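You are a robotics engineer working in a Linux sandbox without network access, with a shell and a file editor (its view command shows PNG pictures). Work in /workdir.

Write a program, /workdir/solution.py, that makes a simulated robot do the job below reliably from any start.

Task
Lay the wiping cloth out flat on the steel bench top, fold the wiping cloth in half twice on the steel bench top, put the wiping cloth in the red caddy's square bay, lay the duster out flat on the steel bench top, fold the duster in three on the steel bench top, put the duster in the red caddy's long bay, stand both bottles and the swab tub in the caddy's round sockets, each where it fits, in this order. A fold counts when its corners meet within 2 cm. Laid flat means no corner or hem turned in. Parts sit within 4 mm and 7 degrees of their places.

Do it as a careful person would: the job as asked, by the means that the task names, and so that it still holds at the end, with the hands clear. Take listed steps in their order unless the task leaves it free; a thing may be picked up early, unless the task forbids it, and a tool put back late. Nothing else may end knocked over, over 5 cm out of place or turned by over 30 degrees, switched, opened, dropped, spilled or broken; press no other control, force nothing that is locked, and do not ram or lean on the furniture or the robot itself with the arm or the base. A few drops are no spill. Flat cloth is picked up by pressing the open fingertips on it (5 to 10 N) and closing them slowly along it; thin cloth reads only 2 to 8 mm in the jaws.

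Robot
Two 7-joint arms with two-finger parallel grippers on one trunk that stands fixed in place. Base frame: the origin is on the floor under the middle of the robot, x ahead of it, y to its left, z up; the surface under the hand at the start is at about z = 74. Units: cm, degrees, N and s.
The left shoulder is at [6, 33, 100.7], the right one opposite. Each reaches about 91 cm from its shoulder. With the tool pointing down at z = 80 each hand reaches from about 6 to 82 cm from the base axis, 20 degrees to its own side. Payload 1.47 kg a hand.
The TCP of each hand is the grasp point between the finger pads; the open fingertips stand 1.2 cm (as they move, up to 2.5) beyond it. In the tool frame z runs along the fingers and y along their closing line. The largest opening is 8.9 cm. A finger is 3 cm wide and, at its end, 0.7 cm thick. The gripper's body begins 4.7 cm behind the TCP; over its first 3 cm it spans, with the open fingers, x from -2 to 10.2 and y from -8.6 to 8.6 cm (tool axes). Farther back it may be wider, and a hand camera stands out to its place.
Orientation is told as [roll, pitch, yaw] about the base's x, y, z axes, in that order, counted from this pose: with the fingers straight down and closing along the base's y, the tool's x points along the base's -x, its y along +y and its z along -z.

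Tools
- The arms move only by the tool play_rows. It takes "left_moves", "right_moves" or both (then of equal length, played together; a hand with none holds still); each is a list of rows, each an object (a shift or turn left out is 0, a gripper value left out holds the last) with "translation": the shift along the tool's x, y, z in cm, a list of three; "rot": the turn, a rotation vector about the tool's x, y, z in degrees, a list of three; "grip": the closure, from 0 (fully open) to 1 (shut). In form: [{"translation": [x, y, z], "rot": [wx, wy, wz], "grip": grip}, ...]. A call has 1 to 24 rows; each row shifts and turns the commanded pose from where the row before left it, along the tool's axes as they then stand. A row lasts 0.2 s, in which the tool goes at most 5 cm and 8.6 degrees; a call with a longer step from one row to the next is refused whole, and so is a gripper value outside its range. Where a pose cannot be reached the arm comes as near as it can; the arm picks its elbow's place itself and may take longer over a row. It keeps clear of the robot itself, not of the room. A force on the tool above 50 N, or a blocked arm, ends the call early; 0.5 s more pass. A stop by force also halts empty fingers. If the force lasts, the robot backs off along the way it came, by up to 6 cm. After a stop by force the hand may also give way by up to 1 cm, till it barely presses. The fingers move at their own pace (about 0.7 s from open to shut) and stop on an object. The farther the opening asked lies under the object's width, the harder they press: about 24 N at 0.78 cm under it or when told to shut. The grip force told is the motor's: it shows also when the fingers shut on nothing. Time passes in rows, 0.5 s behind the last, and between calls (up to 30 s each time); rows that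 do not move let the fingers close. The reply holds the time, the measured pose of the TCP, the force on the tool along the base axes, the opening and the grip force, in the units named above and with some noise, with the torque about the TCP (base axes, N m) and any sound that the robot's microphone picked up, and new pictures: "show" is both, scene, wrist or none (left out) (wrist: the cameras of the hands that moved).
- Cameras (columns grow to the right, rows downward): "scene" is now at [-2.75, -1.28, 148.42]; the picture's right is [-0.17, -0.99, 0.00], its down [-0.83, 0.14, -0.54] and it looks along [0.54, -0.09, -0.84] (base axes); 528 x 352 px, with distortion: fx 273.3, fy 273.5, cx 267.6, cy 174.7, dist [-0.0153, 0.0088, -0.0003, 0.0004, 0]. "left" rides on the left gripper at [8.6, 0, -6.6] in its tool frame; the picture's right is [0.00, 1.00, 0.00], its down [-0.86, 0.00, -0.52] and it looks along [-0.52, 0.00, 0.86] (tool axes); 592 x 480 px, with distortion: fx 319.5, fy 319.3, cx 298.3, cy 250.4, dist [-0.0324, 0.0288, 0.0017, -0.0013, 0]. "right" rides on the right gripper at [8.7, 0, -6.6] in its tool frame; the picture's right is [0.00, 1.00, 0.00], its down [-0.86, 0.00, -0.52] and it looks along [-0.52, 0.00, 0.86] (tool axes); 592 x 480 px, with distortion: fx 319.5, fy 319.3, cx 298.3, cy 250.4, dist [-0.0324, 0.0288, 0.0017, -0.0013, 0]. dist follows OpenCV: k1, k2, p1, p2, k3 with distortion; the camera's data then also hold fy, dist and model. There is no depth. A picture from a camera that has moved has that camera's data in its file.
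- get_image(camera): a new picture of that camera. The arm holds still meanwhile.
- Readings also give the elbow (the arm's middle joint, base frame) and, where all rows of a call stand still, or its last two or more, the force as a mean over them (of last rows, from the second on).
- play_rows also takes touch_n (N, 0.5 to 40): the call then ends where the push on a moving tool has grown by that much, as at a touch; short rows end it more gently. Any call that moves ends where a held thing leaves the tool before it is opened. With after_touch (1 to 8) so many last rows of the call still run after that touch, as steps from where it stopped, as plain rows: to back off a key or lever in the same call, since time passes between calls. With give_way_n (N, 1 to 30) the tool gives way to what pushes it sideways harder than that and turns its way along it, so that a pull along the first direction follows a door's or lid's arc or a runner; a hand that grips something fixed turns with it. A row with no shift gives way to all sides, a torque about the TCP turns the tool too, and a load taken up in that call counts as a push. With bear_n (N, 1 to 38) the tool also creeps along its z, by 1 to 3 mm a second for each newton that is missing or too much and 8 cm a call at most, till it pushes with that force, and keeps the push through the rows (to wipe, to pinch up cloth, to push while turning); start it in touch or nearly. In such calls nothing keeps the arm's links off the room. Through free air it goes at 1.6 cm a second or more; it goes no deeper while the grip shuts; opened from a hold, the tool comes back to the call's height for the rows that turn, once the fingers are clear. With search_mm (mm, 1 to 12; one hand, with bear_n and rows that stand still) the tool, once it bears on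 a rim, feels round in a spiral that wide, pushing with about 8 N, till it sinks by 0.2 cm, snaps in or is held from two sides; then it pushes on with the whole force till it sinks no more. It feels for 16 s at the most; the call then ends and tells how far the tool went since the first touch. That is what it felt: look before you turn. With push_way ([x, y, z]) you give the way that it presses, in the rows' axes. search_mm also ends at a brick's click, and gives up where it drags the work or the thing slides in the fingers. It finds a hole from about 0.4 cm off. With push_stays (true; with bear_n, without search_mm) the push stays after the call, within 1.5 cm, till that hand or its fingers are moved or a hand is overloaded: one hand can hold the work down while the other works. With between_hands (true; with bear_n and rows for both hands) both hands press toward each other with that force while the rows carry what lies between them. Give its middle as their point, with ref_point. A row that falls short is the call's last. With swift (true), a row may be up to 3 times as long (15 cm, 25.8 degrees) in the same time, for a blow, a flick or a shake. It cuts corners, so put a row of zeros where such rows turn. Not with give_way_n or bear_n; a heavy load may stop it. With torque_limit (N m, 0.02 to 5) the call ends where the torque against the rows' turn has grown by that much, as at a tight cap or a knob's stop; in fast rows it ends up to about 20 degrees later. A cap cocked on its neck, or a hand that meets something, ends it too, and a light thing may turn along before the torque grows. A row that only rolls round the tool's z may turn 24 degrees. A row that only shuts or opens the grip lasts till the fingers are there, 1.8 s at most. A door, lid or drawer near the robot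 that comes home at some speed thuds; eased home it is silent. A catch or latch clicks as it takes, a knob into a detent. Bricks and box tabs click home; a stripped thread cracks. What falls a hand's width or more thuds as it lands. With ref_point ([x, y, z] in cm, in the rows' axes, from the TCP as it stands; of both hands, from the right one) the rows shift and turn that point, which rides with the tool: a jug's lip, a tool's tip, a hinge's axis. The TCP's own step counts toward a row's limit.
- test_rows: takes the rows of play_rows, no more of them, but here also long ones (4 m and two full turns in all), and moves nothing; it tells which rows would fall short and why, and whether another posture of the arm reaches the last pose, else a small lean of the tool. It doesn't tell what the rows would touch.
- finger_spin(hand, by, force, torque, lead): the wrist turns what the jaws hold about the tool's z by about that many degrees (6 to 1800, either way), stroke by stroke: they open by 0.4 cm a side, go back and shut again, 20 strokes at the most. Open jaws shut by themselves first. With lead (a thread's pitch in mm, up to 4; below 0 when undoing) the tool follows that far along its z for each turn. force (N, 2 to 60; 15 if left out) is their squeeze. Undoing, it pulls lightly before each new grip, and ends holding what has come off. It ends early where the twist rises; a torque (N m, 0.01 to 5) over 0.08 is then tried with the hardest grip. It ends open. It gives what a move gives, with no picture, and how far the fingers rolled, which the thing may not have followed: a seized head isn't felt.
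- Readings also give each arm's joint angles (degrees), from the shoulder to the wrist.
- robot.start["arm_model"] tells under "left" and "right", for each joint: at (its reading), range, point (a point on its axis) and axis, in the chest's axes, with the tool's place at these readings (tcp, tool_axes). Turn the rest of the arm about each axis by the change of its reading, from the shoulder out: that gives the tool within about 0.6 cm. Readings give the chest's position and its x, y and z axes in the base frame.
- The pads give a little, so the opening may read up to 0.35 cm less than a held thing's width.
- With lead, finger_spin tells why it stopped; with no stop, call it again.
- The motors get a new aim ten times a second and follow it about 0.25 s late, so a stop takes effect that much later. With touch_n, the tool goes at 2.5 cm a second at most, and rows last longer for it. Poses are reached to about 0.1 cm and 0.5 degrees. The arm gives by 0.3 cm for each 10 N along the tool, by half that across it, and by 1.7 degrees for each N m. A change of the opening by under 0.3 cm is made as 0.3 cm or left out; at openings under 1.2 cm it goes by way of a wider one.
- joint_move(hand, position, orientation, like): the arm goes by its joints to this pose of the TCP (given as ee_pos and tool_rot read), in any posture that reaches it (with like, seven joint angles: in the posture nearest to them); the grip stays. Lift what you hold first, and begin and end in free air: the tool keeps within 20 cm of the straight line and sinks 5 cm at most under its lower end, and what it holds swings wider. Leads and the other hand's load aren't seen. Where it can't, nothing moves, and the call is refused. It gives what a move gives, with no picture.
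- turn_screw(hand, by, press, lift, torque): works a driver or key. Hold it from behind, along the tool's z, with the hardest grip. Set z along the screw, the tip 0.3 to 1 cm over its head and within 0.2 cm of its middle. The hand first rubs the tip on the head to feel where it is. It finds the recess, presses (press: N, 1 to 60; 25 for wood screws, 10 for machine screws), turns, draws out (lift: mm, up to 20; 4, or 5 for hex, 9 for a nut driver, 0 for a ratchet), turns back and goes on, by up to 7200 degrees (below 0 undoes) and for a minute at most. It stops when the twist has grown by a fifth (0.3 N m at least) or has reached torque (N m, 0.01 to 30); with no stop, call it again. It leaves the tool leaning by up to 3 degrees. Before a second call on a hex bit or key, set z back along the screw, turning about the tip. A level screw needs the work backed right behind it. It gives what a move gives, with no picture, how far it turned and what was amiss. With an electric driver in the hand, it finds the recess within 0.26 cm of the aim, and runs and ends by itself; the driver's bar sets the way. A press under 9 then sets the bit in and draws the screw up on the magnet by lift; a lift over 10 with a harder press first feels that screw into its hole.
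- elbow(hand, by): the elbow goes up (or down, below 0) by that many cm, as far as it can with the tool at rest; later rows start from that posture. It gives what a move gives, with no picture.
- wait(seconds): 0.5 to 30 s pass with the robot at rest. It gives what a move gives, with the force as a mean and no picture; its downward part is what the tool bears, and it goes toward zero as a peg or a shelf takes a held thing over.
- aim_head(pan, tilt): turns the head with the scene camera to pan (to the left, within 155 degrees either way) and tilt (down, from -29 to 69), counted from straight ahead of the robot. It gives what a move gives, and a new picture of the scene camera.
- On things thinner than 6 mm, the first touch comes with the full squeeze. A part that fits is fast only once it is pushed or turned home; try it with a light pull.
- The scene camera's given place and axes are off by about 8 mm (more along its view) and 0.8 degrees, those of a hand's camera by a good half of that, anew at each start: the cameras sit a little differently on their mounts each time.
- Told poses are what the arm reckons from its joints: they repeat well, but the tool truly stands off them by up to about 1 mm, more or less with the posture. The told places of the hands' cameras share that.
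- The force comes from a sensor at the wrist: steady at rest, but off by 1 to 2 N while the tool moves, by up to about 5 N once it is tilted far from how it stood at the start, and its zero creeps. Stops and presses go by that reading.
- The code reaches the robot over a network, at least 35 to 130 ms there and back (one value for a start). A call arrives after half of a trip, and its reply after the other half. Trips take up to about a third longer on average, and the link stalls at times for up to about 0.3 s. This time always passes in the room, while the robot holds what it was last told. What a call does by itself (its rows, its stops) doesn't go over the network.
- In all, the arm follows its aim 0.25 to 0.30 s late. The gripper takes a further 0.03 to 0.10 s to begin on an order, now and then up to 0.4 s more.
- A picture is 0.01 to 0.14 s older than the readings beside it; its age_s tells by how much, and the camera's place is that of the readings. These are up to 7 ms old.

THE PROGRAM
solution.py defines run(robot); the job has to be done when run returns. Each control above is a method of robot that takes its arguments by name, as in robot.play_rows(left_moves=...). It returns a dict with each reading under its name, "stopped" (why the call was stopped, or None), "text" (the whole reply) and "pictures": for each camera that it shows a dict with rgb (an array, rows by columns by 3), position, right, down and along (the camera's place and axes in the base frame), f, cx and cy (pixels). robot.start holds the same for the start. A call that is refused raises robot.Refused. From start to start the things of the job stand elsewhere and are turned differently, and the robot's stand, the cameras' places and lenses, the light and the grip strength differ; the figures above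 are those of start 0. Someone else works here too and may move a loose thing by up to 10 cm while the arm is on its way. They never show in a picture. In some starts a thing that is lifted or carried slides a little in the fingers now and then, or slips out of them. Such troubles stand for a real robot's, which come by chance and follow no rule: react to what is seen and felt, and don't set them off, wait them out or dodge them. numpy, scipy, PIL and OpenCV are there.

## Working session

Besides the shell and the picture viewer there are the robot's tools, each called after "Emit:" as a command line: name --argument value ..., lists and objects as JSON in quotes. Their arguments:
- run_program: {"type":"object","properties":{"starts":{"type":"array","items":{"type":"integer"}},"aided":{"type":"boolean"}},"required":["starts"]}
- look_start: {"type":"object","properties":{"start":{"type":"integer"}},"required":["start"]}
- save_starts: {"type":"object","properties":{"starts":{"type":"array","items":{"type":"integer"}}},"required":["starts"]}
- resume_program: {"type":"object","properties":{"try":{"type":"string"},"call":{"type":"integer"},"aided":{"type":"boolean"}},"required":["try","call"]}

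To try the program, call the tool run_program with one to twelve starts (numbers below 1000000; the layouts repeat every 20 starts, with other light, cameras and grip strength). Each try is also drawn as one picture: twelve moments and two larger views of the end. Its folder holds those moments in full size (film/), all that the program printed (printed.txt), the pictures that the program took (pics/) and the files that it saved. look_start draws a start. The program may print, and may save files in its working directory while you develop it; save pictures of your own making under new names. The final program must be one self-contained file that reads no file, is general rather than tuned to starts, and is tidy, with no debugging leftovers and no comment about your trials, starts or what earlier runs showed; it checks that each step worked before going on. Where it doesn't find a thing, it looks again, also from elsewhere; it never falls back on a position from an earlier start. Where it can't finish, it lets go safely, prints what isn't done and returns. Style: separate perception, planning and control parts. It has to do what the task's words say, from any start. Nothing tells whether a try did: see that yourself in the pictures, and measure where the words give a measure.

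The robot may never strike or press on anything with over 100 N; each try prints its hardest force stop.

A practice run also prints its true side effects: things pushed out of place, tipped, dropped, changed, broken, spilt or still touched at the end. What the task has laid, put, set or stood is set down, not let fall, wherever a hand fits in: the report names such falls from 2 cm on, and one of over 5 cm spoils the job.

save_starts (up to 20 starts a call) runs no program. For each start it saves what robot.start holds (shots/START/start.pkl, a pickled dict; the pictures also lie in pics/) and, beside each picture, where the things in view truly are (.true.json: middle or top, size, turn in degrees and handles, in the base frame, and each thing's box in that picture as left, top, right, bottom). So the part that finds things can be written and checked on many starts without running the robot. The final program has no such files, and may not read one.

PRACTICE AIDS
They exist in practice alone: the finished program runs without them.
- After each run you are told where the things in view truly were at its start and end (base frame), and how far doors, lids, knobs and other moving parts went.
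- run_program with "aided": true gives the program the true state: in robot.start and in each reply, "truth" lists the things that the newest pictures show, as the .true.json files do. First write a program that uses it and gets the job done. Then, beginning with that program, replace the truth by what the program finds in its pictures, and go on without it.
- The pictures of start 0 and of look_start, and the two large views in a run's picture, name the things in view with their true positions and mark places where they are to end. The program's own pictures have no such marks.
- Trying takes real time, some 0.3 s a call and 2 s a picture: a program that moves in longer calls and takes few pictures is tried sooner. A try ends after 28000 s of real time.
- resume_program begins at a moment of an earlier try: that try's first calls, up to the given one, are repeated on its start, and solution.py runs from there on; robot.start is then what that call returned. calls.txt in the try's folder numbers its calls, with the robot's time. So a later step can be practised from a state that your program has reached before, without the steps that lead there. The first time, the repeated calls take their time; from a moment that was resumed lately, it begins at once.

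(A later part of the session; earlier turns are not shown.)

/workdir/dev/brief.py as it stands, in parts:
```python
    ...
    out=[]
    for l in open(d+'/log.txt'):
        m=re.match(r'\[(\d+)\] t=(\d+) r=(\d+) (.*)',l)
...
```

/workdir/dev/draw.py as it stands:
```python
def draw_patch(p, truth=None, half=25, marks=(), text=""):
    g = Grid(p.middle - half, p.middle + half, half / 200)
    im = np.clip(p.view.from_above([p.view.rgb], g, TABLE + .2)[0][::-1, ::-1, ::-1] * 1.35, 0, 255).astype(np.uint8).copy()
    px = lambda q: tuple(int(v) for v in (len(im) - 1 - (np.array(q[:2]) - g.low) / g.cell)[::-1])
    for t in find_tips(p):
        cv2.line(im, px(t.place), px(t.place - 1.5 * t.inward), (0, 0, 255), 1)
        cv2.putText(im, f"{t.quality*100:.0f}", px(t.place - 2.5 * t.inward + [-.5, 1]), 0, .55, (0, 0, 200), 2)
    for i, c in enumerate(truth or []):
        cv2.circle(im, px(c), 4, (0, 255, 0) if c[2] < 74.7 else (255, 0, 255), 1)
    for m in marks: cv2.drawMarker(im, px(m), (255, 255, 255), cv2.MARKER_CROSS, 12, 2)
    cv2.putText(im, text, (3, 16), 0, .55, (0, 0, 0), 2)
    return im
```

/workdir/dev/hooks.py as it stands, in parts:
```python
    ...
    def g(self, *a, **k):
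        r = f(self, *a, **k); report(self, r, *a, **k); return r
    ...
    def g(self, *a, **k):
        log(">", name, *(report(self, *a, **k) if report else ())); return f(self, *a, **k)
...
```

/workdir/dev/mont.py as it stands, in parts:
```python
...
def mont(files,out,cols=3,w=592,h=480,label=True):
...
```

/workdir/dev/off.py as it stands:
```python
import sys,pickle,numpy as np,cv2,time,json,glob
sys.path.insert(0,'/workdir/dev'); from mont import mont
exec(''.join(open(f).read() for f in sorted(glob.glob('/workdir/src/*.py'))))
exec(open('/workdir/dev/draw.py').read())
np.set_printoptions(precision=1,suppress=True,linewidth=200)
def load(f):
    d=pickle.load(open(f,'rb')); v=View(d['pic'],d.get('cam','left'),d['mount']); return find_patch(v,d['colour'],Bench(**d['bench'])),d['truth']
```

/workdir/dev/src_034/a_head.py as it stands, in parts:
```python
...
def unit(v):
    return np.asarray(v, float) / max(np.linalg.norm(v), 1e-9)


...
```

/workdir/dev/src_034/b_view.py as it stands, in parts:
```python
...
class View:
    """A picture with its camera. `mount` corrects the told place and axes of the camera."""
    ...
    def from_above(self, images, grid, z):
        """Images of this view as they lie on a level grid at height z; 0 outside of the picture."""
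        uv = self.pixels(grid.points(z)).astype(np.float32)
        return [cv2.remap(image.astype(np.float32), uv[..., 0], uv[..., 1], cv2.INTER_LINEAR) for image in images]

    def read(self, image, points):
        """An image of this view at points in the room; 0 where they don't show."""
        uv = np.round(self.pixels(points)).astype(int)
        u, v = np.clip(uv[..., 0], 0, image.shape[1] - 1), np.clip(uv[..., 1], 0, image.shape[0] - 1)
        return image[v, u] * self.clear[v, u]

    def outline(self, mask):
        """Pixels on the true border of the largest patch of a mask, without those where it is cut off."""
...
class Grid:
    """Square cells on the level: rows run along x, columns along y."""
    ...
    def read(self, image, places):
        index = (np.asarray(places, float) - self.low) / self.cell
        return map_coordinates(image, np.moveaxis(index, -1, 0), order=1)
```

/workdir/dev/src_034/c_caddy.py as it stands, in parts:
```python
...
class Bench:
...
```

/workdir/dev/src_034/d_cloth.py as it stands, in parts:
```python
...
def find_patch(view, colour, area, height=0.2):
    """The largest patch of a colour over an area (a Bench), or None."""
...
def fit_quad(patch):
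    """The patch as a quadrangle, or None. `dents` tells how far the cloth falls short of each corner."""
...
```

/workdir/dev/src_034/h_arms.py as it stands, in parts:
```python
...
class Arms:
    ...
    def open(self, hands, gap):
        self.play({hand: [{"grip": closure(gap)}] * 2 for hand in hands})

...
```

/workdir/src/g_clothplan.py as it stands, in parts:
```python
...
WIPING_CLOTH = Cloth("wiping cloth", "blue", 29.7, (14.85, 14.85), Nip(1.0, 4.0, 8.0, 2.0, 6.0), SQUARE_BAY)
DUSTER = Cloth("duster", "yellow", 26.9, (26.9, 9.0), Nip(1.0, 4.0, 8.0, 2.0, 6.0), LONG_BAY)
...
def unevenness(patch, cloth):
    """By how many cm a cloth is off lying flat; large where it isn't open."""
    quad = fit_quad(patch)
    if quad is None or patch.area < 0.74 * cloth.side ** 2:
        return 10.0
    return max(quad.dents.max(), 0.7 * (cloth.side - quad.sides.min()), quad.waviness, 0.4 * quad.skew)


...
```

View /workdir/pics/m.png

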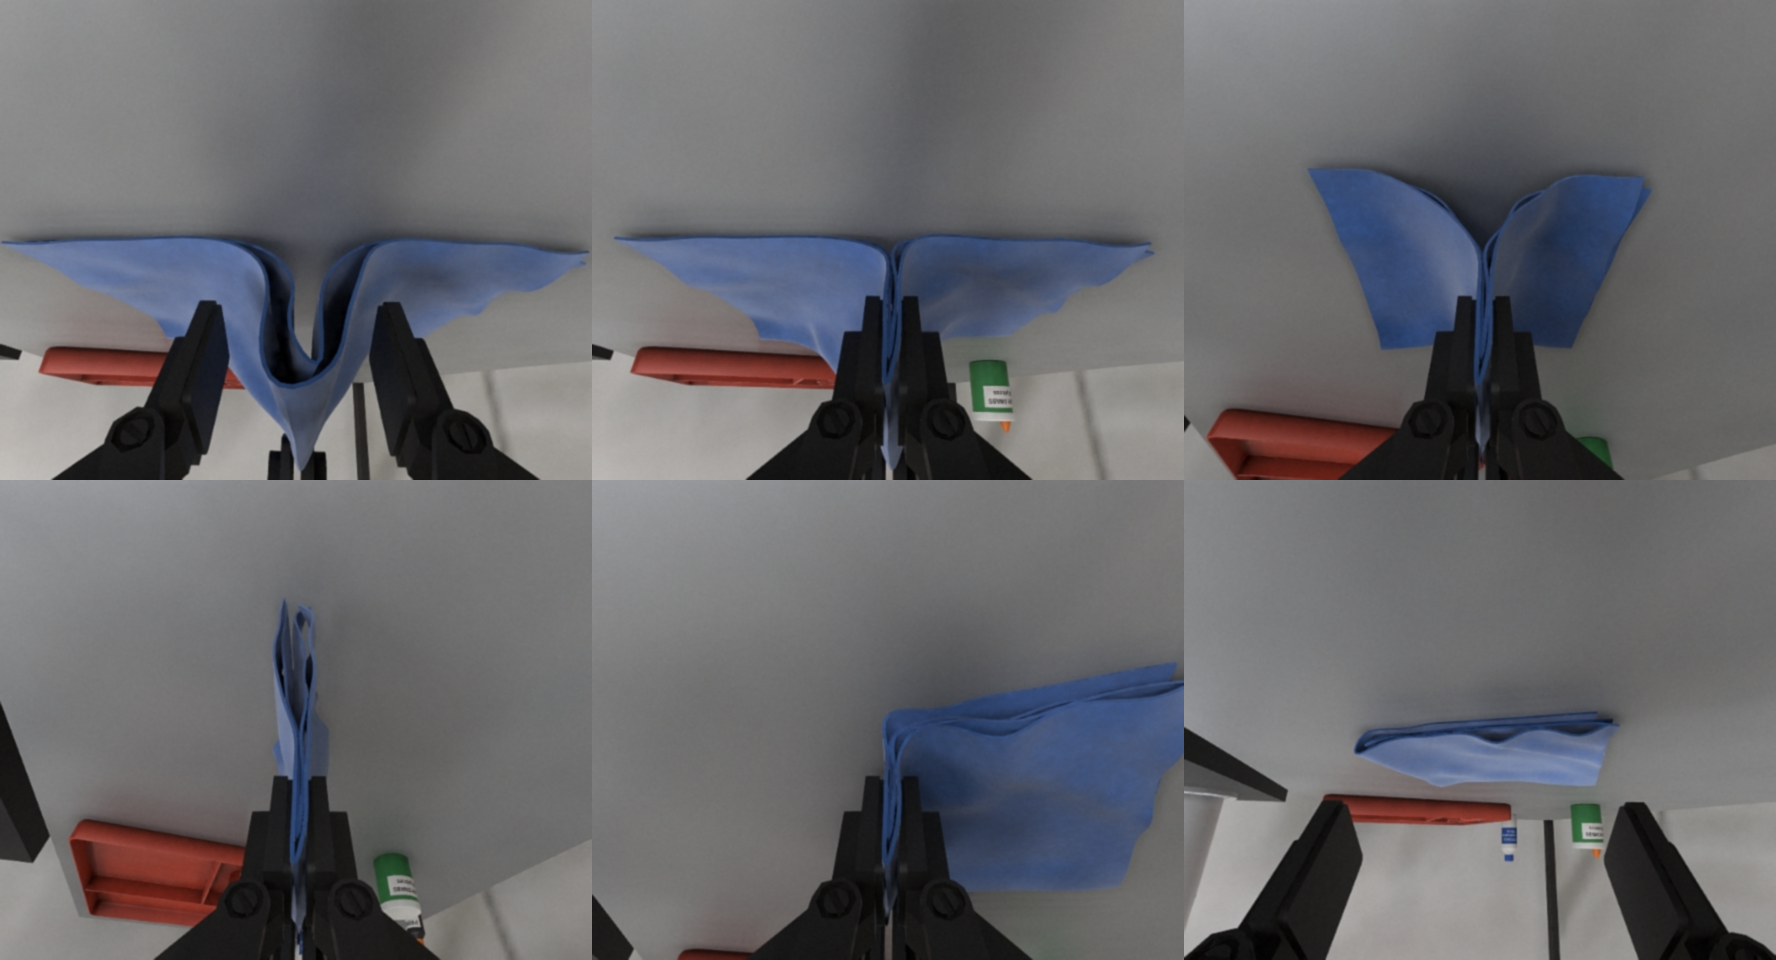

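```bash
cd /workdir; grep -H "FLAT" runs/03[0-3]_start*/log.txt | sed 's/runs\///; s/\/log.txt//; s/array//g' | cut -c1-150; cat dev/pick.py; cat dev/brief.py
```

```text
030_start40:[71] t=125 r=253 FLAT blue (0.99, ([0.3, 0.2, 0.7, 0.3]), ([0.1, 0.1, 0.1, 0.1]))
030_start40:[217] t=440 r=1242 FLAT blue (0.99, ([0.4, 0.9, 0.3, 0.5]), ([1. , 1.5, 0.1, 0.1]))
030_start40:[416] t=868 r=2231 FLAT blue (0.99, ([0.4, 0.3, 0.5, 0.4]), ([0.5, 0.1, 0.4, 0.7]))
030_start42:[92] t=163 r=333 FLAT blue (0.97, ([0.2, 0.2, 2. , 0.7]), ([0.1, 0.1, 0.1, 0.1]))
030_start43:[111] t=211 r=403 FLAT blue (0.98, ([0.6, 0.3, 0.4, 1.9]), ([0.2, 0.1, 0.1, 0.1]))
030_start43:[219] t=434 r=1077 FLAT blue (0.99, ([0.5, 0.2, 1.2, 1.5]), ([0.1, 0.1, 0.6, 1.4]))
030_start43:[404] t=809 r=1867 FLAT blue (0.98, ([0.2, 0.8, 0.6, 0.2]), ([0.6, 0.6, 0.1, 0.1]))
030_start44:[71] t=128 r=250 FLAT blue (0.97, ([0.5, 0.6, 1.6, 0.3]), ([0.1, 0.1, 0.1, 0.1]))
030_start44:[225] t=452 r=1148 FLAT yellow (0.97, ([0.3, 0.5, 0.2, 0.3]), ([0.2, 1.5, 0.6, 0.7]))
030_start44:[345] t=722 r=1691 FLAT yellow (0.98, ([0.2, 1.6, 0. , 0.3]), ([0.1, 0.1, 0.3, 0.7]))
030_start46:[87] t=157 r=329 FLAT blue (0.98, ([0.2, 0.2, 2.5, 0.3]), ([0.3, 0.1, 0.1, 0.1]))
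030_start49:[94] t=174 r=386 FLAT blue (0.98, ([0.1, 0.1, 2. , 1.3]), ([0.2, 0.1, 0.1, 0.1]))
030_start51:[104] t=208 r=437 FLAT blue (0.99, ([0.3, 0.4, 0.6, 2. ]), ([0.5, 0.1, 0.1, 0.1]))
030_start51:[265] t=567 r=1491 FLAT blue (0.99, ([0.4, 1.2, 0.3, 1.3]), ([0.3, 1. , 0.1, 1.3]))
032_start40:[73] t=130 r=200 FLAT blue (0.99, ([0.3, 0.5, 0.3, 0.4]), ([0.1, 0.1, 0.1, 0.1]))
032_start41:[143] t=295 r=475 FLAT blue (1.0, ([0.4, 0.9, 0.4, 0.8]), ([0.1, 1.5, 0.1, 1.7]))
032_start42:[86] t=158 r=234 FLAT blue (0.99, ([0.3, 0.4, 0.8, 0.2]), ([0.1, 0.1, 0.1, 0.1]))
032_start43:[92] t=167 r=240 FLAT blue (0.99, ([0.4, 0.2, 0.6, 0.4]), ([0.2, 0.1, 0.1, 0.1]))
032_start43:[214] t=436 r=860 FLAT blue (0.98, ([0.4, 0.1, 0.6, 0.2]), ([0.1, 0.1, 0.5, 0.8]))
032_start44:[82] t=153 r=228 FLAT blue (0.99, ([0.5, 0.5, 0.6, 0.1]), ([0.1, 0.1, 0.1, 0.1]))
032_start44:[204] t=418 r=787 FLAT blue (0.98, ([0.9, 0.4, 0.9, 0.2]), ([0.1, 0.7, 0.6, 0.1]))
032_start45:[123] t=237 r=394 FLAT blue (0.98, ([0.4, 0.4, 0.4, 0.7]), ([0.1, 0.4, 0.1, 0.1]))
032_start46:[118] t=219 r=316 FLAT blue (0.96, ([0.2, 0.1, 1.7, 0.4]), ([0.2, 0.1, 0.1, 0.1]))
032_start47:[74] t=134 r=208 FLAT blue (0.99, ([0.5, 0.1, 0.7, 0.6]), ([0.4, 0.1, 0.1, 0.1]))
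032_start48:[99] t=192 r=268 FLAT blue (0.97, ([0.3, 0.1, 2.2, 0.8]), ([0.3, 0.1, 0.1, 0.1]))
032_start49:[118] t=222 r=305 FLAT blue (0.98, ([0.2, 0.1, 2. , 0.2]), ([0.2, 0.1, 0.1, 0.1]))
032_start51:[86] t=166 r=239 FLAT blue (0.98, ([0.2, 0.2, 0.6, 0.8]), ([0.6, 0.1, 0.1, 0.1]))
032_start58:[149] t=307 r=426 FLAT blue (1.0, ([0.5, 0.9, 0.2, 0.5]), ([0.1, 1.8, 0.7, 1. ]))
033_start40:[83] t=157 r=223 FLAT blue (1.0, ([0.4, 0.3, 0.7, 0.4]), ([0.1, 0.1, 0.1, 0.1]))
033_start41:[75] t=135 r=218 FLAT blue (0.99, ([0. , 0.2, 0.9, 0.5]), ([0.2, 0.2, 0.1, 0.1]))
033_start43:[92] t=165 r=248 FLAT blue (0.99, ([0.2, 0.1, 0.8, 0.4]), ([0.2, 0.1, 0.1, 0.1]))
033_start44:[74] t=138 r=220 FLAT blue (0.99, ([0.4, 0.4, 1. , 0.3]), ([0.1, 0.1, 0.1, 0.1]))
033_start45:[117] t=227 r=365 FLAT blue (0.99, ([0.1, 0.3, 0.5, 0.3]), ([0.7, 0.3, 0.1, 0.1]))
033_start46:[99] t=192 r=281 FLAT blue (0.98, ([0.2, 0.1, 0.8, 0.4]), ([0.2, 0.1, 0.9, 0.1]))
033_start46:[264] t=554 r=997 FLAT blue (0.99, ([0.4, 0.4, 0.2, 1.1]), ([0.1, 0.6, 0.1, 1.7]))
033_start47:[74] t=133 r=215 FLAT blue (0.99, ([0.6, 0.1, 0.9, 0.6]), ([0.4, 0.1, 0.1, 0.1]))
033_start47:[270] t=539 r=1042 FLAT blue (0.96, ([2.5, 0.9, 0.2, 0.7]), ([0.1, 0.1, 0.4, 1.7]))
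033_start48:[86] t=164 r=259 FLAT blue (1.0, ([0.6, 0.2, 0.2, 0.3]), ([0.1, 0.1, 0.4, 0.1]))
033_start49:[88] t=165 r=236 FLAT blue (1.0, ([0.1, 0.2, 0.6, 0.4]), ([0.2, 0.1, 0.1, 0.1]))
033_start50:[94] t=177 r=280 FLAT blue (0.98, ([0.4, 0.1, 0.8, 0.5]), ([0.3, 0.1, 0.1, 0.1]))
033_start50:[251] t=517 r=942 FLAT blue (0.99, ([0.5, 0.1, 0.7, 0.6]), ([0.1, 0.5, 1.4, 0.9]))
033_start51:[87] t=168 r=241 FLAT blue (0.99, ([0.3, 0.4, 0.6, 0.6]), ([0.1, 0.2, 0.1, 0.1]))
import sys; exec(open('/workdir/dev/off.py').read())
# pick.py run cols size half s:n ...
run,cols,size,half=sys.argv[1],int(sys.argv[2]),int(sys.argv[3]),float(sys.argv[4]); ims=[]
for a in sys.argv[5:]:
  s,ns=a.split(':')
  for n in ns.split(','):
    d=pickle.load(open(f'/workdir/runs/{run}_start{s}/dbg/{int(n):04d}.pkl','rb')); v=View(d['pic'],d.get('cam','left'),d['mount']); t=d['truth']
    p=find_patch(v,d['colour'],Bench(**d['bench'])); m=p.box()[0]; g=Grid(m-half,m+half,2*half/size)
    im=v.from_above([v.rgb],g,74.5)[0][::-1,::-1,::-1][:size,:size]; ch=0 if d['colour']=='blue' else 2
    med=np.median(v.from_above([v.rgb],p.grid,74.5)[0][...,2-ch][p.inside>1]); im=np.clip((im[...,ch:ch+1]/med-1)*300+im/med*170,0,255).astype(np.uint8).copy()
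    for i,c in enumerate(t.get('own_corners',[])):
        px=tuple(int(x) for x in (size-1-(np.array(c[:2])-g.low)/g.cell)[::-1]); cv2.circle(im,px,3,(0,0,255),1); cv2.putText(im,str(i),(px[0]+3,px[1]-3),0,.35,(0,0,255),1)
    cv2.putText(im,f'{s}:{n}',(2,14),0,.5,(0,255,0),1); ims.append(im)
mont(ims,'/workdir/pics/m.png',cols,size,size)
import sys,re,glob
run=sys.argv[1]; only=sys.argv[2].split(',') if len(sys.argv)>2 else None
for d in sorted(glob.glob(f'/workdir/runs/{run}_start*'),key=lambda d:int(d.split('start')[-1])):
    s=d.split('start')[-1]
    if only and s not in only: continue
    out=[]
    for l in open(d+'/log.txt'):
        m=re.match(r'\[(\d+)\] t=(\d+) r=(\d+) (.*)',l)
        if not m: continue
        n,t,r,x=m.groups(); x=re.sub(r'\s+',' ',x).replace('[ ','[').strip()
        if x.startswith('SEE'):
            a=re.search(r'area (\S+)',x).group(1); sd=re.search(r'sides \[(.*?)\] dents \[(.*?)\]',x)
            out.append(f"{x[4]}{n}:{a[1:]}"+(f"(s{min(map(float,sd.group(1).split())):.0f} d{max(map(float,sd.group(2).split())):.1f})" if sd and float(a)>.75 else ''))
        elif x.startswith('> smooth'): out.append('iron')
        elif x.startswith('> spread'): out.append('FLIP' if 'flip' in x else 'SPR')
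        elif x.startswith('pinched'): out.append('<'+','.join(v.strip()[1:] if v.strip().startswith('0.') else v.strip() for v in re.search(r'\[(.*)\]',x).group(1).split(','))+'>')
        elif x.startswith(('taut','joint_move')): pass
        elif x.startswith('FLAT'): out.append('\n   '+re.sub(r'array|[()]','',x)+f' t={t}')
        elif x.startswith('JUDGE'): out.append('\n   '+re.sub(r' z \[.*','',x))
        elif x.startswith('felt'): out.append('felt'+x.split()[1])
        elif x.startswith('> '): out.append(x[2:])
        elif x.startswith('END'): out.append(f'END t={t} r={r}')
        elif x.startswith('follow:'): pass
        else: out.append('{'+x[:110]+'}')
    print('==',s,' '.join(out))
```

```bash
cd /workdir; python3 dev/brief.py 032 46,48,49 | grep -v JUDGE | cut -c1-420; python3 dev/brief.py 030 42,46,49,44 | grep -v JUDGE | cut -c1-330 | grep -A1 "==" ; for s in 46 48 49; do grep SEE runs/032_start$s/log.txt | grep -B3 -m1 -E "^\[(118|99)\]" | cut -c1-200; done
```

```text
== 46 transfer swa {searched swa Sighting(foot=array([74.9, -5.9]), way=None) {'name': 'swab tub', 'centre': [74.8, -6.0, 77.8], '} felt1.04 y48:.20 push y58:.26 b61:.34 SPR <.28,.2> b81:.96(s29 d1.8) iron b93:.97(s29 d1.1) iron b103:.97(s28 d0.3) iron b115:.96(s29 d0.3) b118:.96(s29 d0.4) 
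   FLAT blue 0.96, [0.2, 0.1, 1.7, 0.4], [0.2, 0.1, 0.1, 0.1] t=219 <.2,.24> b138:.50 
== 48 y26:.20 push y36:.26 b39:.31 SPR <.26,.26> b59:.92(s28 d1.9) iron b71:.95(s29 d0.9) iron b81:.96(s29 d0.8) b84:.96(s29 d1.1) iron b96:.95(s28 d0.6) b99:.95(s29 d0.8) 
   FLAT blue 0.97, [0.3, 0.1, 2.2, 0.8], [0.3, 0.1, 0.1, 0.1] t=192 <.26,.26> b118:.50 
== 49 transfer deg felt1.12 y40:.25 push y50:.38 b53:.36 SPR <.25,.21> b72:.96(s29 d2.0) iron b84:.97(s29 d0.9) iron b92:.98(s29 d0.4) b95:.98(s29 d0.5) iron b107:.96(s29 d1.0) iron b115:.97(s29 d0.5) b118:.97(s29 d0.5) 
   FLAT blue 0.98, [0.2, 0.1, 2. , 0.2], [0.2, 0.1, 0.1, 0.1] t=222 <.29,.25> b136:.52 
== 42 y27:.22 slide_to y37:.27 b40:.36 slide_to b50:.46 SPR <.29,.68> b71:.95(s28 d1.6) iron b84:.96(s29 d2.1) iron b92:.96(s29 d0.6) 
   FLAT blue 0.97, [0.2, 0.2, 2. , 0.7], [0.1, 0.1, 0.1, 0.1] t=163 <.25,.25> b111:.52 
== 44 y26:.19 slide_to y36:.21 b39:.33 SPR <.23,.23> b59:.94(s28 d1.4) iron b71:.96(s29 d0.5) 
   FLAT blue 0.97, [0.5, 0.6, 1.6, 0.3], [0.1, 0.1, 0.1, 0.1] t=128 <.23,.23> b89:.51 
--
== 46 transfer swa felt1.25 y42:.20 slide_to y52:.27 b55:.34 SPR <.24,.24> b75:.96(s29 d2.0) iron b87:.98(s29 d0.8) 
   FLAT blue 0.98, [0.2, 0.2, 2.5, 0.3], [0.3, 0.1, 0.1, 0.1] t=157 <.24,.24> b104:.52 
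== 49 transfer deg felt1.12 y40:.25 slide_to y50:.42 b53:.36 SPR <.25,.21> b74:.96(s28 d1.4) iron b86:.97(s29 d1.0) iron b94:.98(s29 d0.9) 
   FLAT blue 0.98, [0.1, 0.1, 2. , 1.3], [0.2, 0.1, 0.1, 0.1] t=174 <.25,.25> b112:.52 
[93] t=165 r=238 SEE blue area 0.97 open 0.97 top 75.3 sides [29.7 29.  28.9 29.6] dents [0.1 0.6 1.1 0.3] wav 0.5 skew 0.1 short [0.2 0.4 2.6 0.5]
[103] t=190 r=269 SEE blue area 0.97 open 0.97 top 75.2 sides [29.8 29.3 29.8 28.3] dents [0.2 0.  0.3 0.3] wav 0.5 skew 0.0 short [0.1 0.2 1.8 0.4]
[115] t=214 r=310 SEE blue area 0.96 open 0.96 top 75.2 sides [29.8 28.8 28.7 29.6] dents [0.2 0.3 0.2 0.2] wav 0.2 skew 0.1 short [0.2 0.1 1.7 0.4]
[118] t=219 r=316 SEE blue area 0.96 open 0.96 top 75.2 sides [29.7 28.7 28.6 29.5] dents [0.1 0.2 0.2 0.4] wav 0.4 skew 0.2 short [0.1 0.1 1.5 0.5]
[81] t=155 r=227 SEE blue area 0.96 open 0.97 top 75.2 sides [29.8 28.9 29.  28.8] dents [0.  0.3 0.8 0.2] wav 0.5 skew 0.8 short [0.3 0.5 2.3 0.4]
[84] t=160 r=231 SEE blue area 0.96 open 0.97 top 75.2 sides [29.7 28.9 29.1 28.9] dents [0.1 0.2 1.1 0.4] wav 0.3 skew 0.8 short [0.4 0.6 2.5 0.1]
[96] t=187 r=263 SEE blue area 0.95 open 0.97 top 75.1 sides [29.4 28.5 29.4 28.7] dents [0.1 0.2 0.6 0.3] wav 0.1 skew 1.0 short [0.3 0.1 2.2 0.8]
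[99] t=192 r=268 SEE blue area 0.95 open 0.97 top 75.1 sides [29.5 28.6 29.3 28.9] dents [0.1 0.1 0.8 0.2] wav 0.2 skew 0.9 short [0.3 0.3 2.1 0.6]
[95] t=173 r=243 SEE blue area 0.98 open 0.98 top 75.4 sides [29.6 29.6 29.7 28.7] dents [0.4 0.  0.2 0.5] wav 0.9 skew 0.2 short [0.3 0.4 1.8 0.2]
[107] t=201 r=275 SEE blue area 0.96 open 0.97 top 75.5 sides [29.7 28.6 29.1 29.2] dents [0.  0.1 1.  0.3] wav 0.4 skew 0.6 short [0.2 0.3 2.6 0.3]
[115] t=216 r=299 SEE blue area 0.97 open 0.98 top 75.3 sides [29.3 29.3 29.7 28.8] dents [0.2 0.  0.2 0.5] wav 0.4 skew 0.4 short [0.2 0.1 2.  0.2]
[118] t=222 r=305 SEE blue area 0.97 open 0.98 top 75.3 sides [29.4 29.3 29.5 28.8] dents [0.3 0.  0.1 0.5] wav 0.9 skew 0.1 short [0.3 0.1 1.9 0.3]
```

```bash
cd /workdir; cat > dev/zoom.py <<'E'
import sys; exec(open('/workdir/dev/off.py').read())
# zoom.py corner half cols run:s:n ...
k,half,cols=int(sys.argv[1]),float(sys.argv[2]),int(sys.argv[3]); size=290; ims=[]
for a in sys.argv[4:]:
  run,s,ns=a.split(':')
  for n in ns.split(','):
    d=pickle.load(open(f'/workdir/runs/{run}_start{s}/dbg/{int(n):04d}.pkl','rb')); v=View(d['pic'],d.get('cam','left'),d['mount']); t=d['truth']
    p=find_patch(v,d['colour'],Bench(**d['bench'])); c=np.array(t['own_corners'][k][:2]); m=c+0.55*half*unit(p.middle-c); g=Grid(m-half,m+half,2*half/size)
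    im=v.from_above([v.rgb],g,74.2)[0][::-1,::-1,::-1][:size,:size]; ch=0 if d['colour']=='blue' else 2
    med=np.median(v.from_above([v.rgb],p.grid,74.5)[0][...,2-ch][p.inside>1]); im=np.clip((im[...,ch:ch+1]/med-1)*400+im/med*170,0,255).astype(np.uint8).copy()
    for i,c in enumerate(t.get('own_corners',[])):
        px=tuple(int(x) for x in (size-1-(np.array(c[:2])-g.low)/g.cell)[::-1]); cv2.circle(im,px,3,(0,0,255),1)
    cv2.putText(im,f'{s}:{n} {t["lies_open"]}',(2,14),0,.5,(0,255,0),1); ims.append(im)
mont(ims,'/workdir/pics/m.png',cols,size,size)
E
python3 dev/zoom.py 2 8 5 032:46:81,93,103,115,118 032:48:59,71,81,96,99 032:49:72,84,92,107,118 030:46:75,87 030:42:71,84,92
```

```text
(no output)
```

View /workdir/pics/m.png

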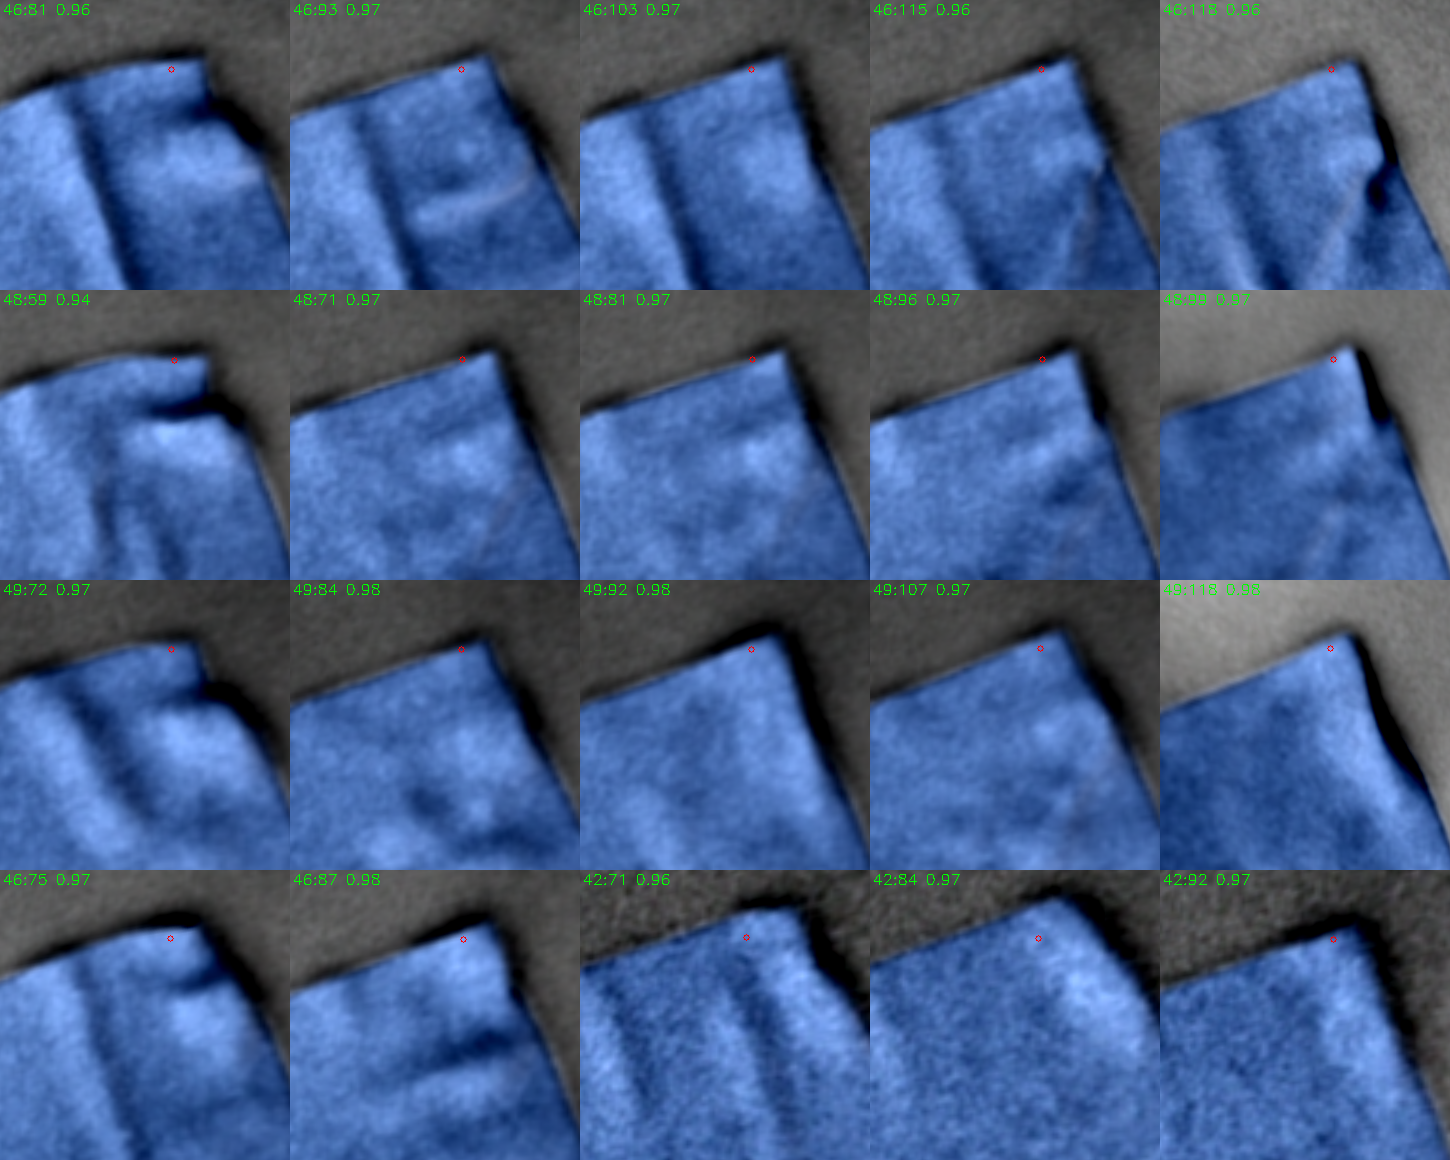

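```bash
cd /workdir; cat dev/off.py; cat > dev/hem.py <<'E'
import sys; exec(open('/workdir/dev/off.py').read())
rows=[]
for f in sorted(glob.glob('/workdir/runs/03[0-3]_start*/dbg/*.pkl')+glob.glob('/workdir/runs/029_start*/dbg/*.pkl')):
    d=pickle.load(open(f,'rb')); t=d['truth']
    if not t or t.get('lies_open',0)<.94: continue
    p,t=load(f); q=fit_quad(p); side=29.7 if d['colour']=='blue' else 26.9
    cl=WIPING_CLOTH if d['colour']=='blue' else DUSTER
    if q is None or unevenness(p,cl)>1.5: continue
    C=np.array(t['own_corners'])
    tips=np.array([p.outline[np.argmax(p.outline@unit(c-q.middle))] for c in q.corners])
    idx=[np.argmin(np.hypot(*(C[:,:2]-c).T)) for c in q.corners]; C=C[idx]
    err=np.hypot(*(C[:,:2]-tips).T); ch=np.hypot(*(np.roll(tips,-1,0)-tips).T); tl=np.linalg.norm(np.roll(C,-1,0)-C,axis=1)
    rows.append((d['colour'][0],f.split('/')[-3][:3]+':'+f.split('/')[-3].split('start')[1]+':'+str(int(f[-8:-4])),d['cam'][0],t['lies_open'],round(unevenness(p,cl),2),err,ch-side,tl-side,C[:,2]-74,p.area/side**2))
pickle.dump(rows,open('/tmp/hem.pkl','wb'))
for r in sorted(rows,key=lambda r:(r[0],r[6].min())): print(*r[:5],'err %.1f'%r[5].max(),'chord',r[6],'true %.1f'%r[7].min(),'z %.1f'%r[8].max(),'%.3f'%r[9])
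E
python3 dev/hem.py | cut -c1-110
```

```text
import sys,pickle,numpy as np,cv2,time,json,glob
sys.path.insert(0,'/workdir/dev'); from mont import mont
exec(''.join(open(f).read() for f in sorted(glob.glob('/workdir/src/*.py'))))
exec(open('/workdir/dev/draw.py').read())
np.set_printoptions(precision=1,suppress=True,linewidth=200)
def load(f):
    d=pickle.load(open(f,'rb')); v=View(d['pic'],d.get('cam','left'),d['mount']); return find_patch(v,d['colour'],Bench(**d['bench'])),d['truth']Traceback (most recent call last):
  File "/workdir/dev/hem.py", line 13, in <module>
    rows.append((d['colour'][0],f.split('/')[-3][:3]+':'+f.split('/')[-3].split('start')[1]+':'+str(int(f[-8:-4])),d['cam'][0],t['lies_open'],round(unevenness(p,cl),2),err,ch-side,tl-side,C[:,2]-74,p.area/side**2))
                                                                                                                   ~^^^^^^^
KeyError: 'cam'
```

```bash
cd /workdir; sed -i "s/d\['cam'\]\[0\]/d.get('cam','left')[0]/" dev/hem.py; python3 dev/hem.py | cut -c1-110 > /tmp/hem.txt; wc -l /tmp/hem.txt; python3 - <<'E'
import pickle,numpy as np
import matplotlib; matplotlib.use('Agg')
import matplotlib.pyplot as P
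R=pickle.load(open('/tmp/hem.pkl','rb'))
f,ax=P.subplots(1,3,figsize=(16,5))
for r in R:
    c={'bl':'b','br':'c','yl':'y','yr':'r'}[r[0]+r[2]]; m='o' if r[8].max()<.8 else 'x'
    ax[0].plot(r[6].min(),r[5].max(),m,color=c,ms=4); ax[1].plot(r[6].min(),r[7].min(),m,color=c,ms=4); ax[2].plot(r[9],r[5].max(),m,color=c,ms=4)
for a in ax:a.grid()
P.savefig('pics/m.png',dpi=90,bbox_inches='tight')
E
```

```text
190 /tmp/hem.txtTraceback (most recent call last):
  File "<stdin>", line 2, in <module>
ModuleNotFoundError: No module named 'matplotlib'
```

View /workdir/pics/m.png

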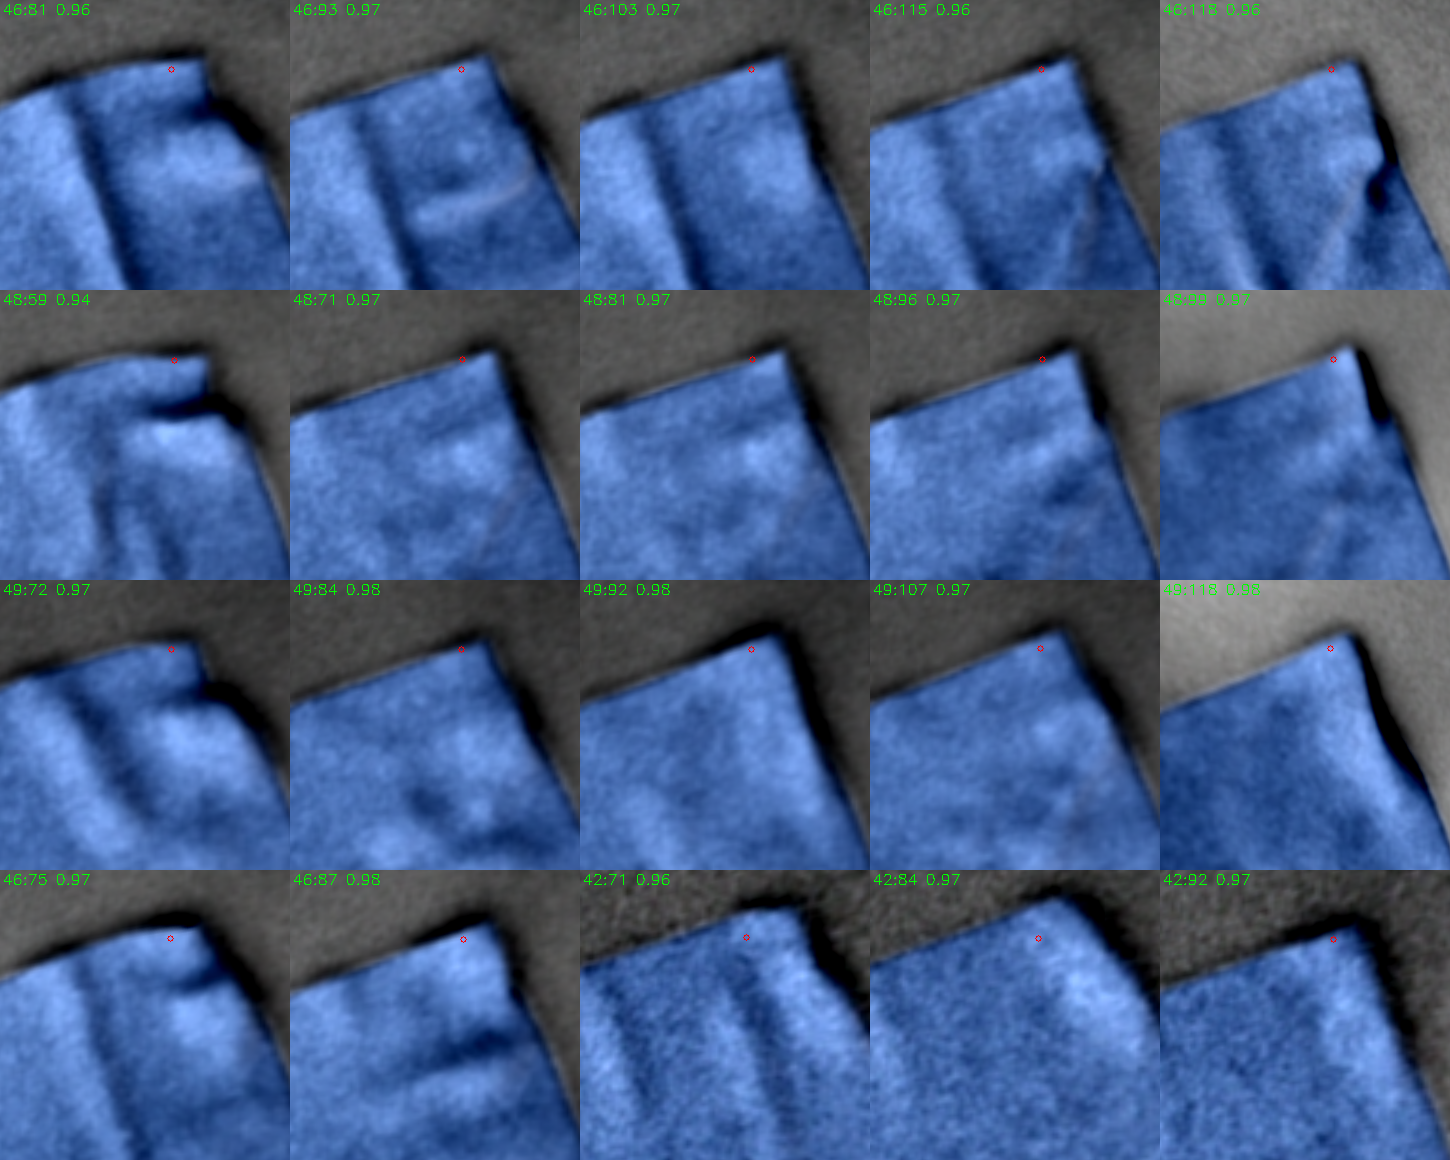

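```bash
cd /workdir; python3 - <<'E'
import pickle,numpy as np,cv2
R=pickle.load(open('/tmp/hem.pkl','rb'))
im=np.full((450,1200,3),255,np.uint8)
def pt(k,x,y,x0,x1,y0,y1): return (int(k*600+40+(x-x0)/(x1-x0)*540),int(420-(y-y0)/(y1-y0)*400))
for k,(y0,y1) in enumerate([(0,3.5),(-5,0.5)]):
  for x in np.arange(-3,0.6,.5): cv2.line(im,pt(k,x,y0,-3,.5,y0,y1),pt(k,x,y1,-3,.5,y0,y1),(220,)*3); cv2.putText(im,str(x),pt(k,x-.1,y0-(y1-y0)*.05,-3,.5,y0,y1),0,.4,0)
  for y in np.arange(y0,y1,.5): cv2.line(im,pt(k,-3,y,-3,.5,y0,y1),pt(k,.5,y,-3,.5,y0,y1),(220,)*3); cv2.putText(im,str(y),pt(k,-3.25,y,-3,.5,y0,y1),0,.4,0)
  for r in R:
    c={'bl':(255,0,0),'br':(200,200,0),'yl':(0,160,255),'yr':(0,0,255)}[r[0]+r[2]]
    cv2.circle(im,pt(k,r[6].min(),[r[5].max(),r[7].min()][k],-3,.5,y0,y1),3,c,-1 if r[8].max()<.8 else 1)
cv2.imwrite('pics/m.png',im)
E
```

```text
(no output)
```

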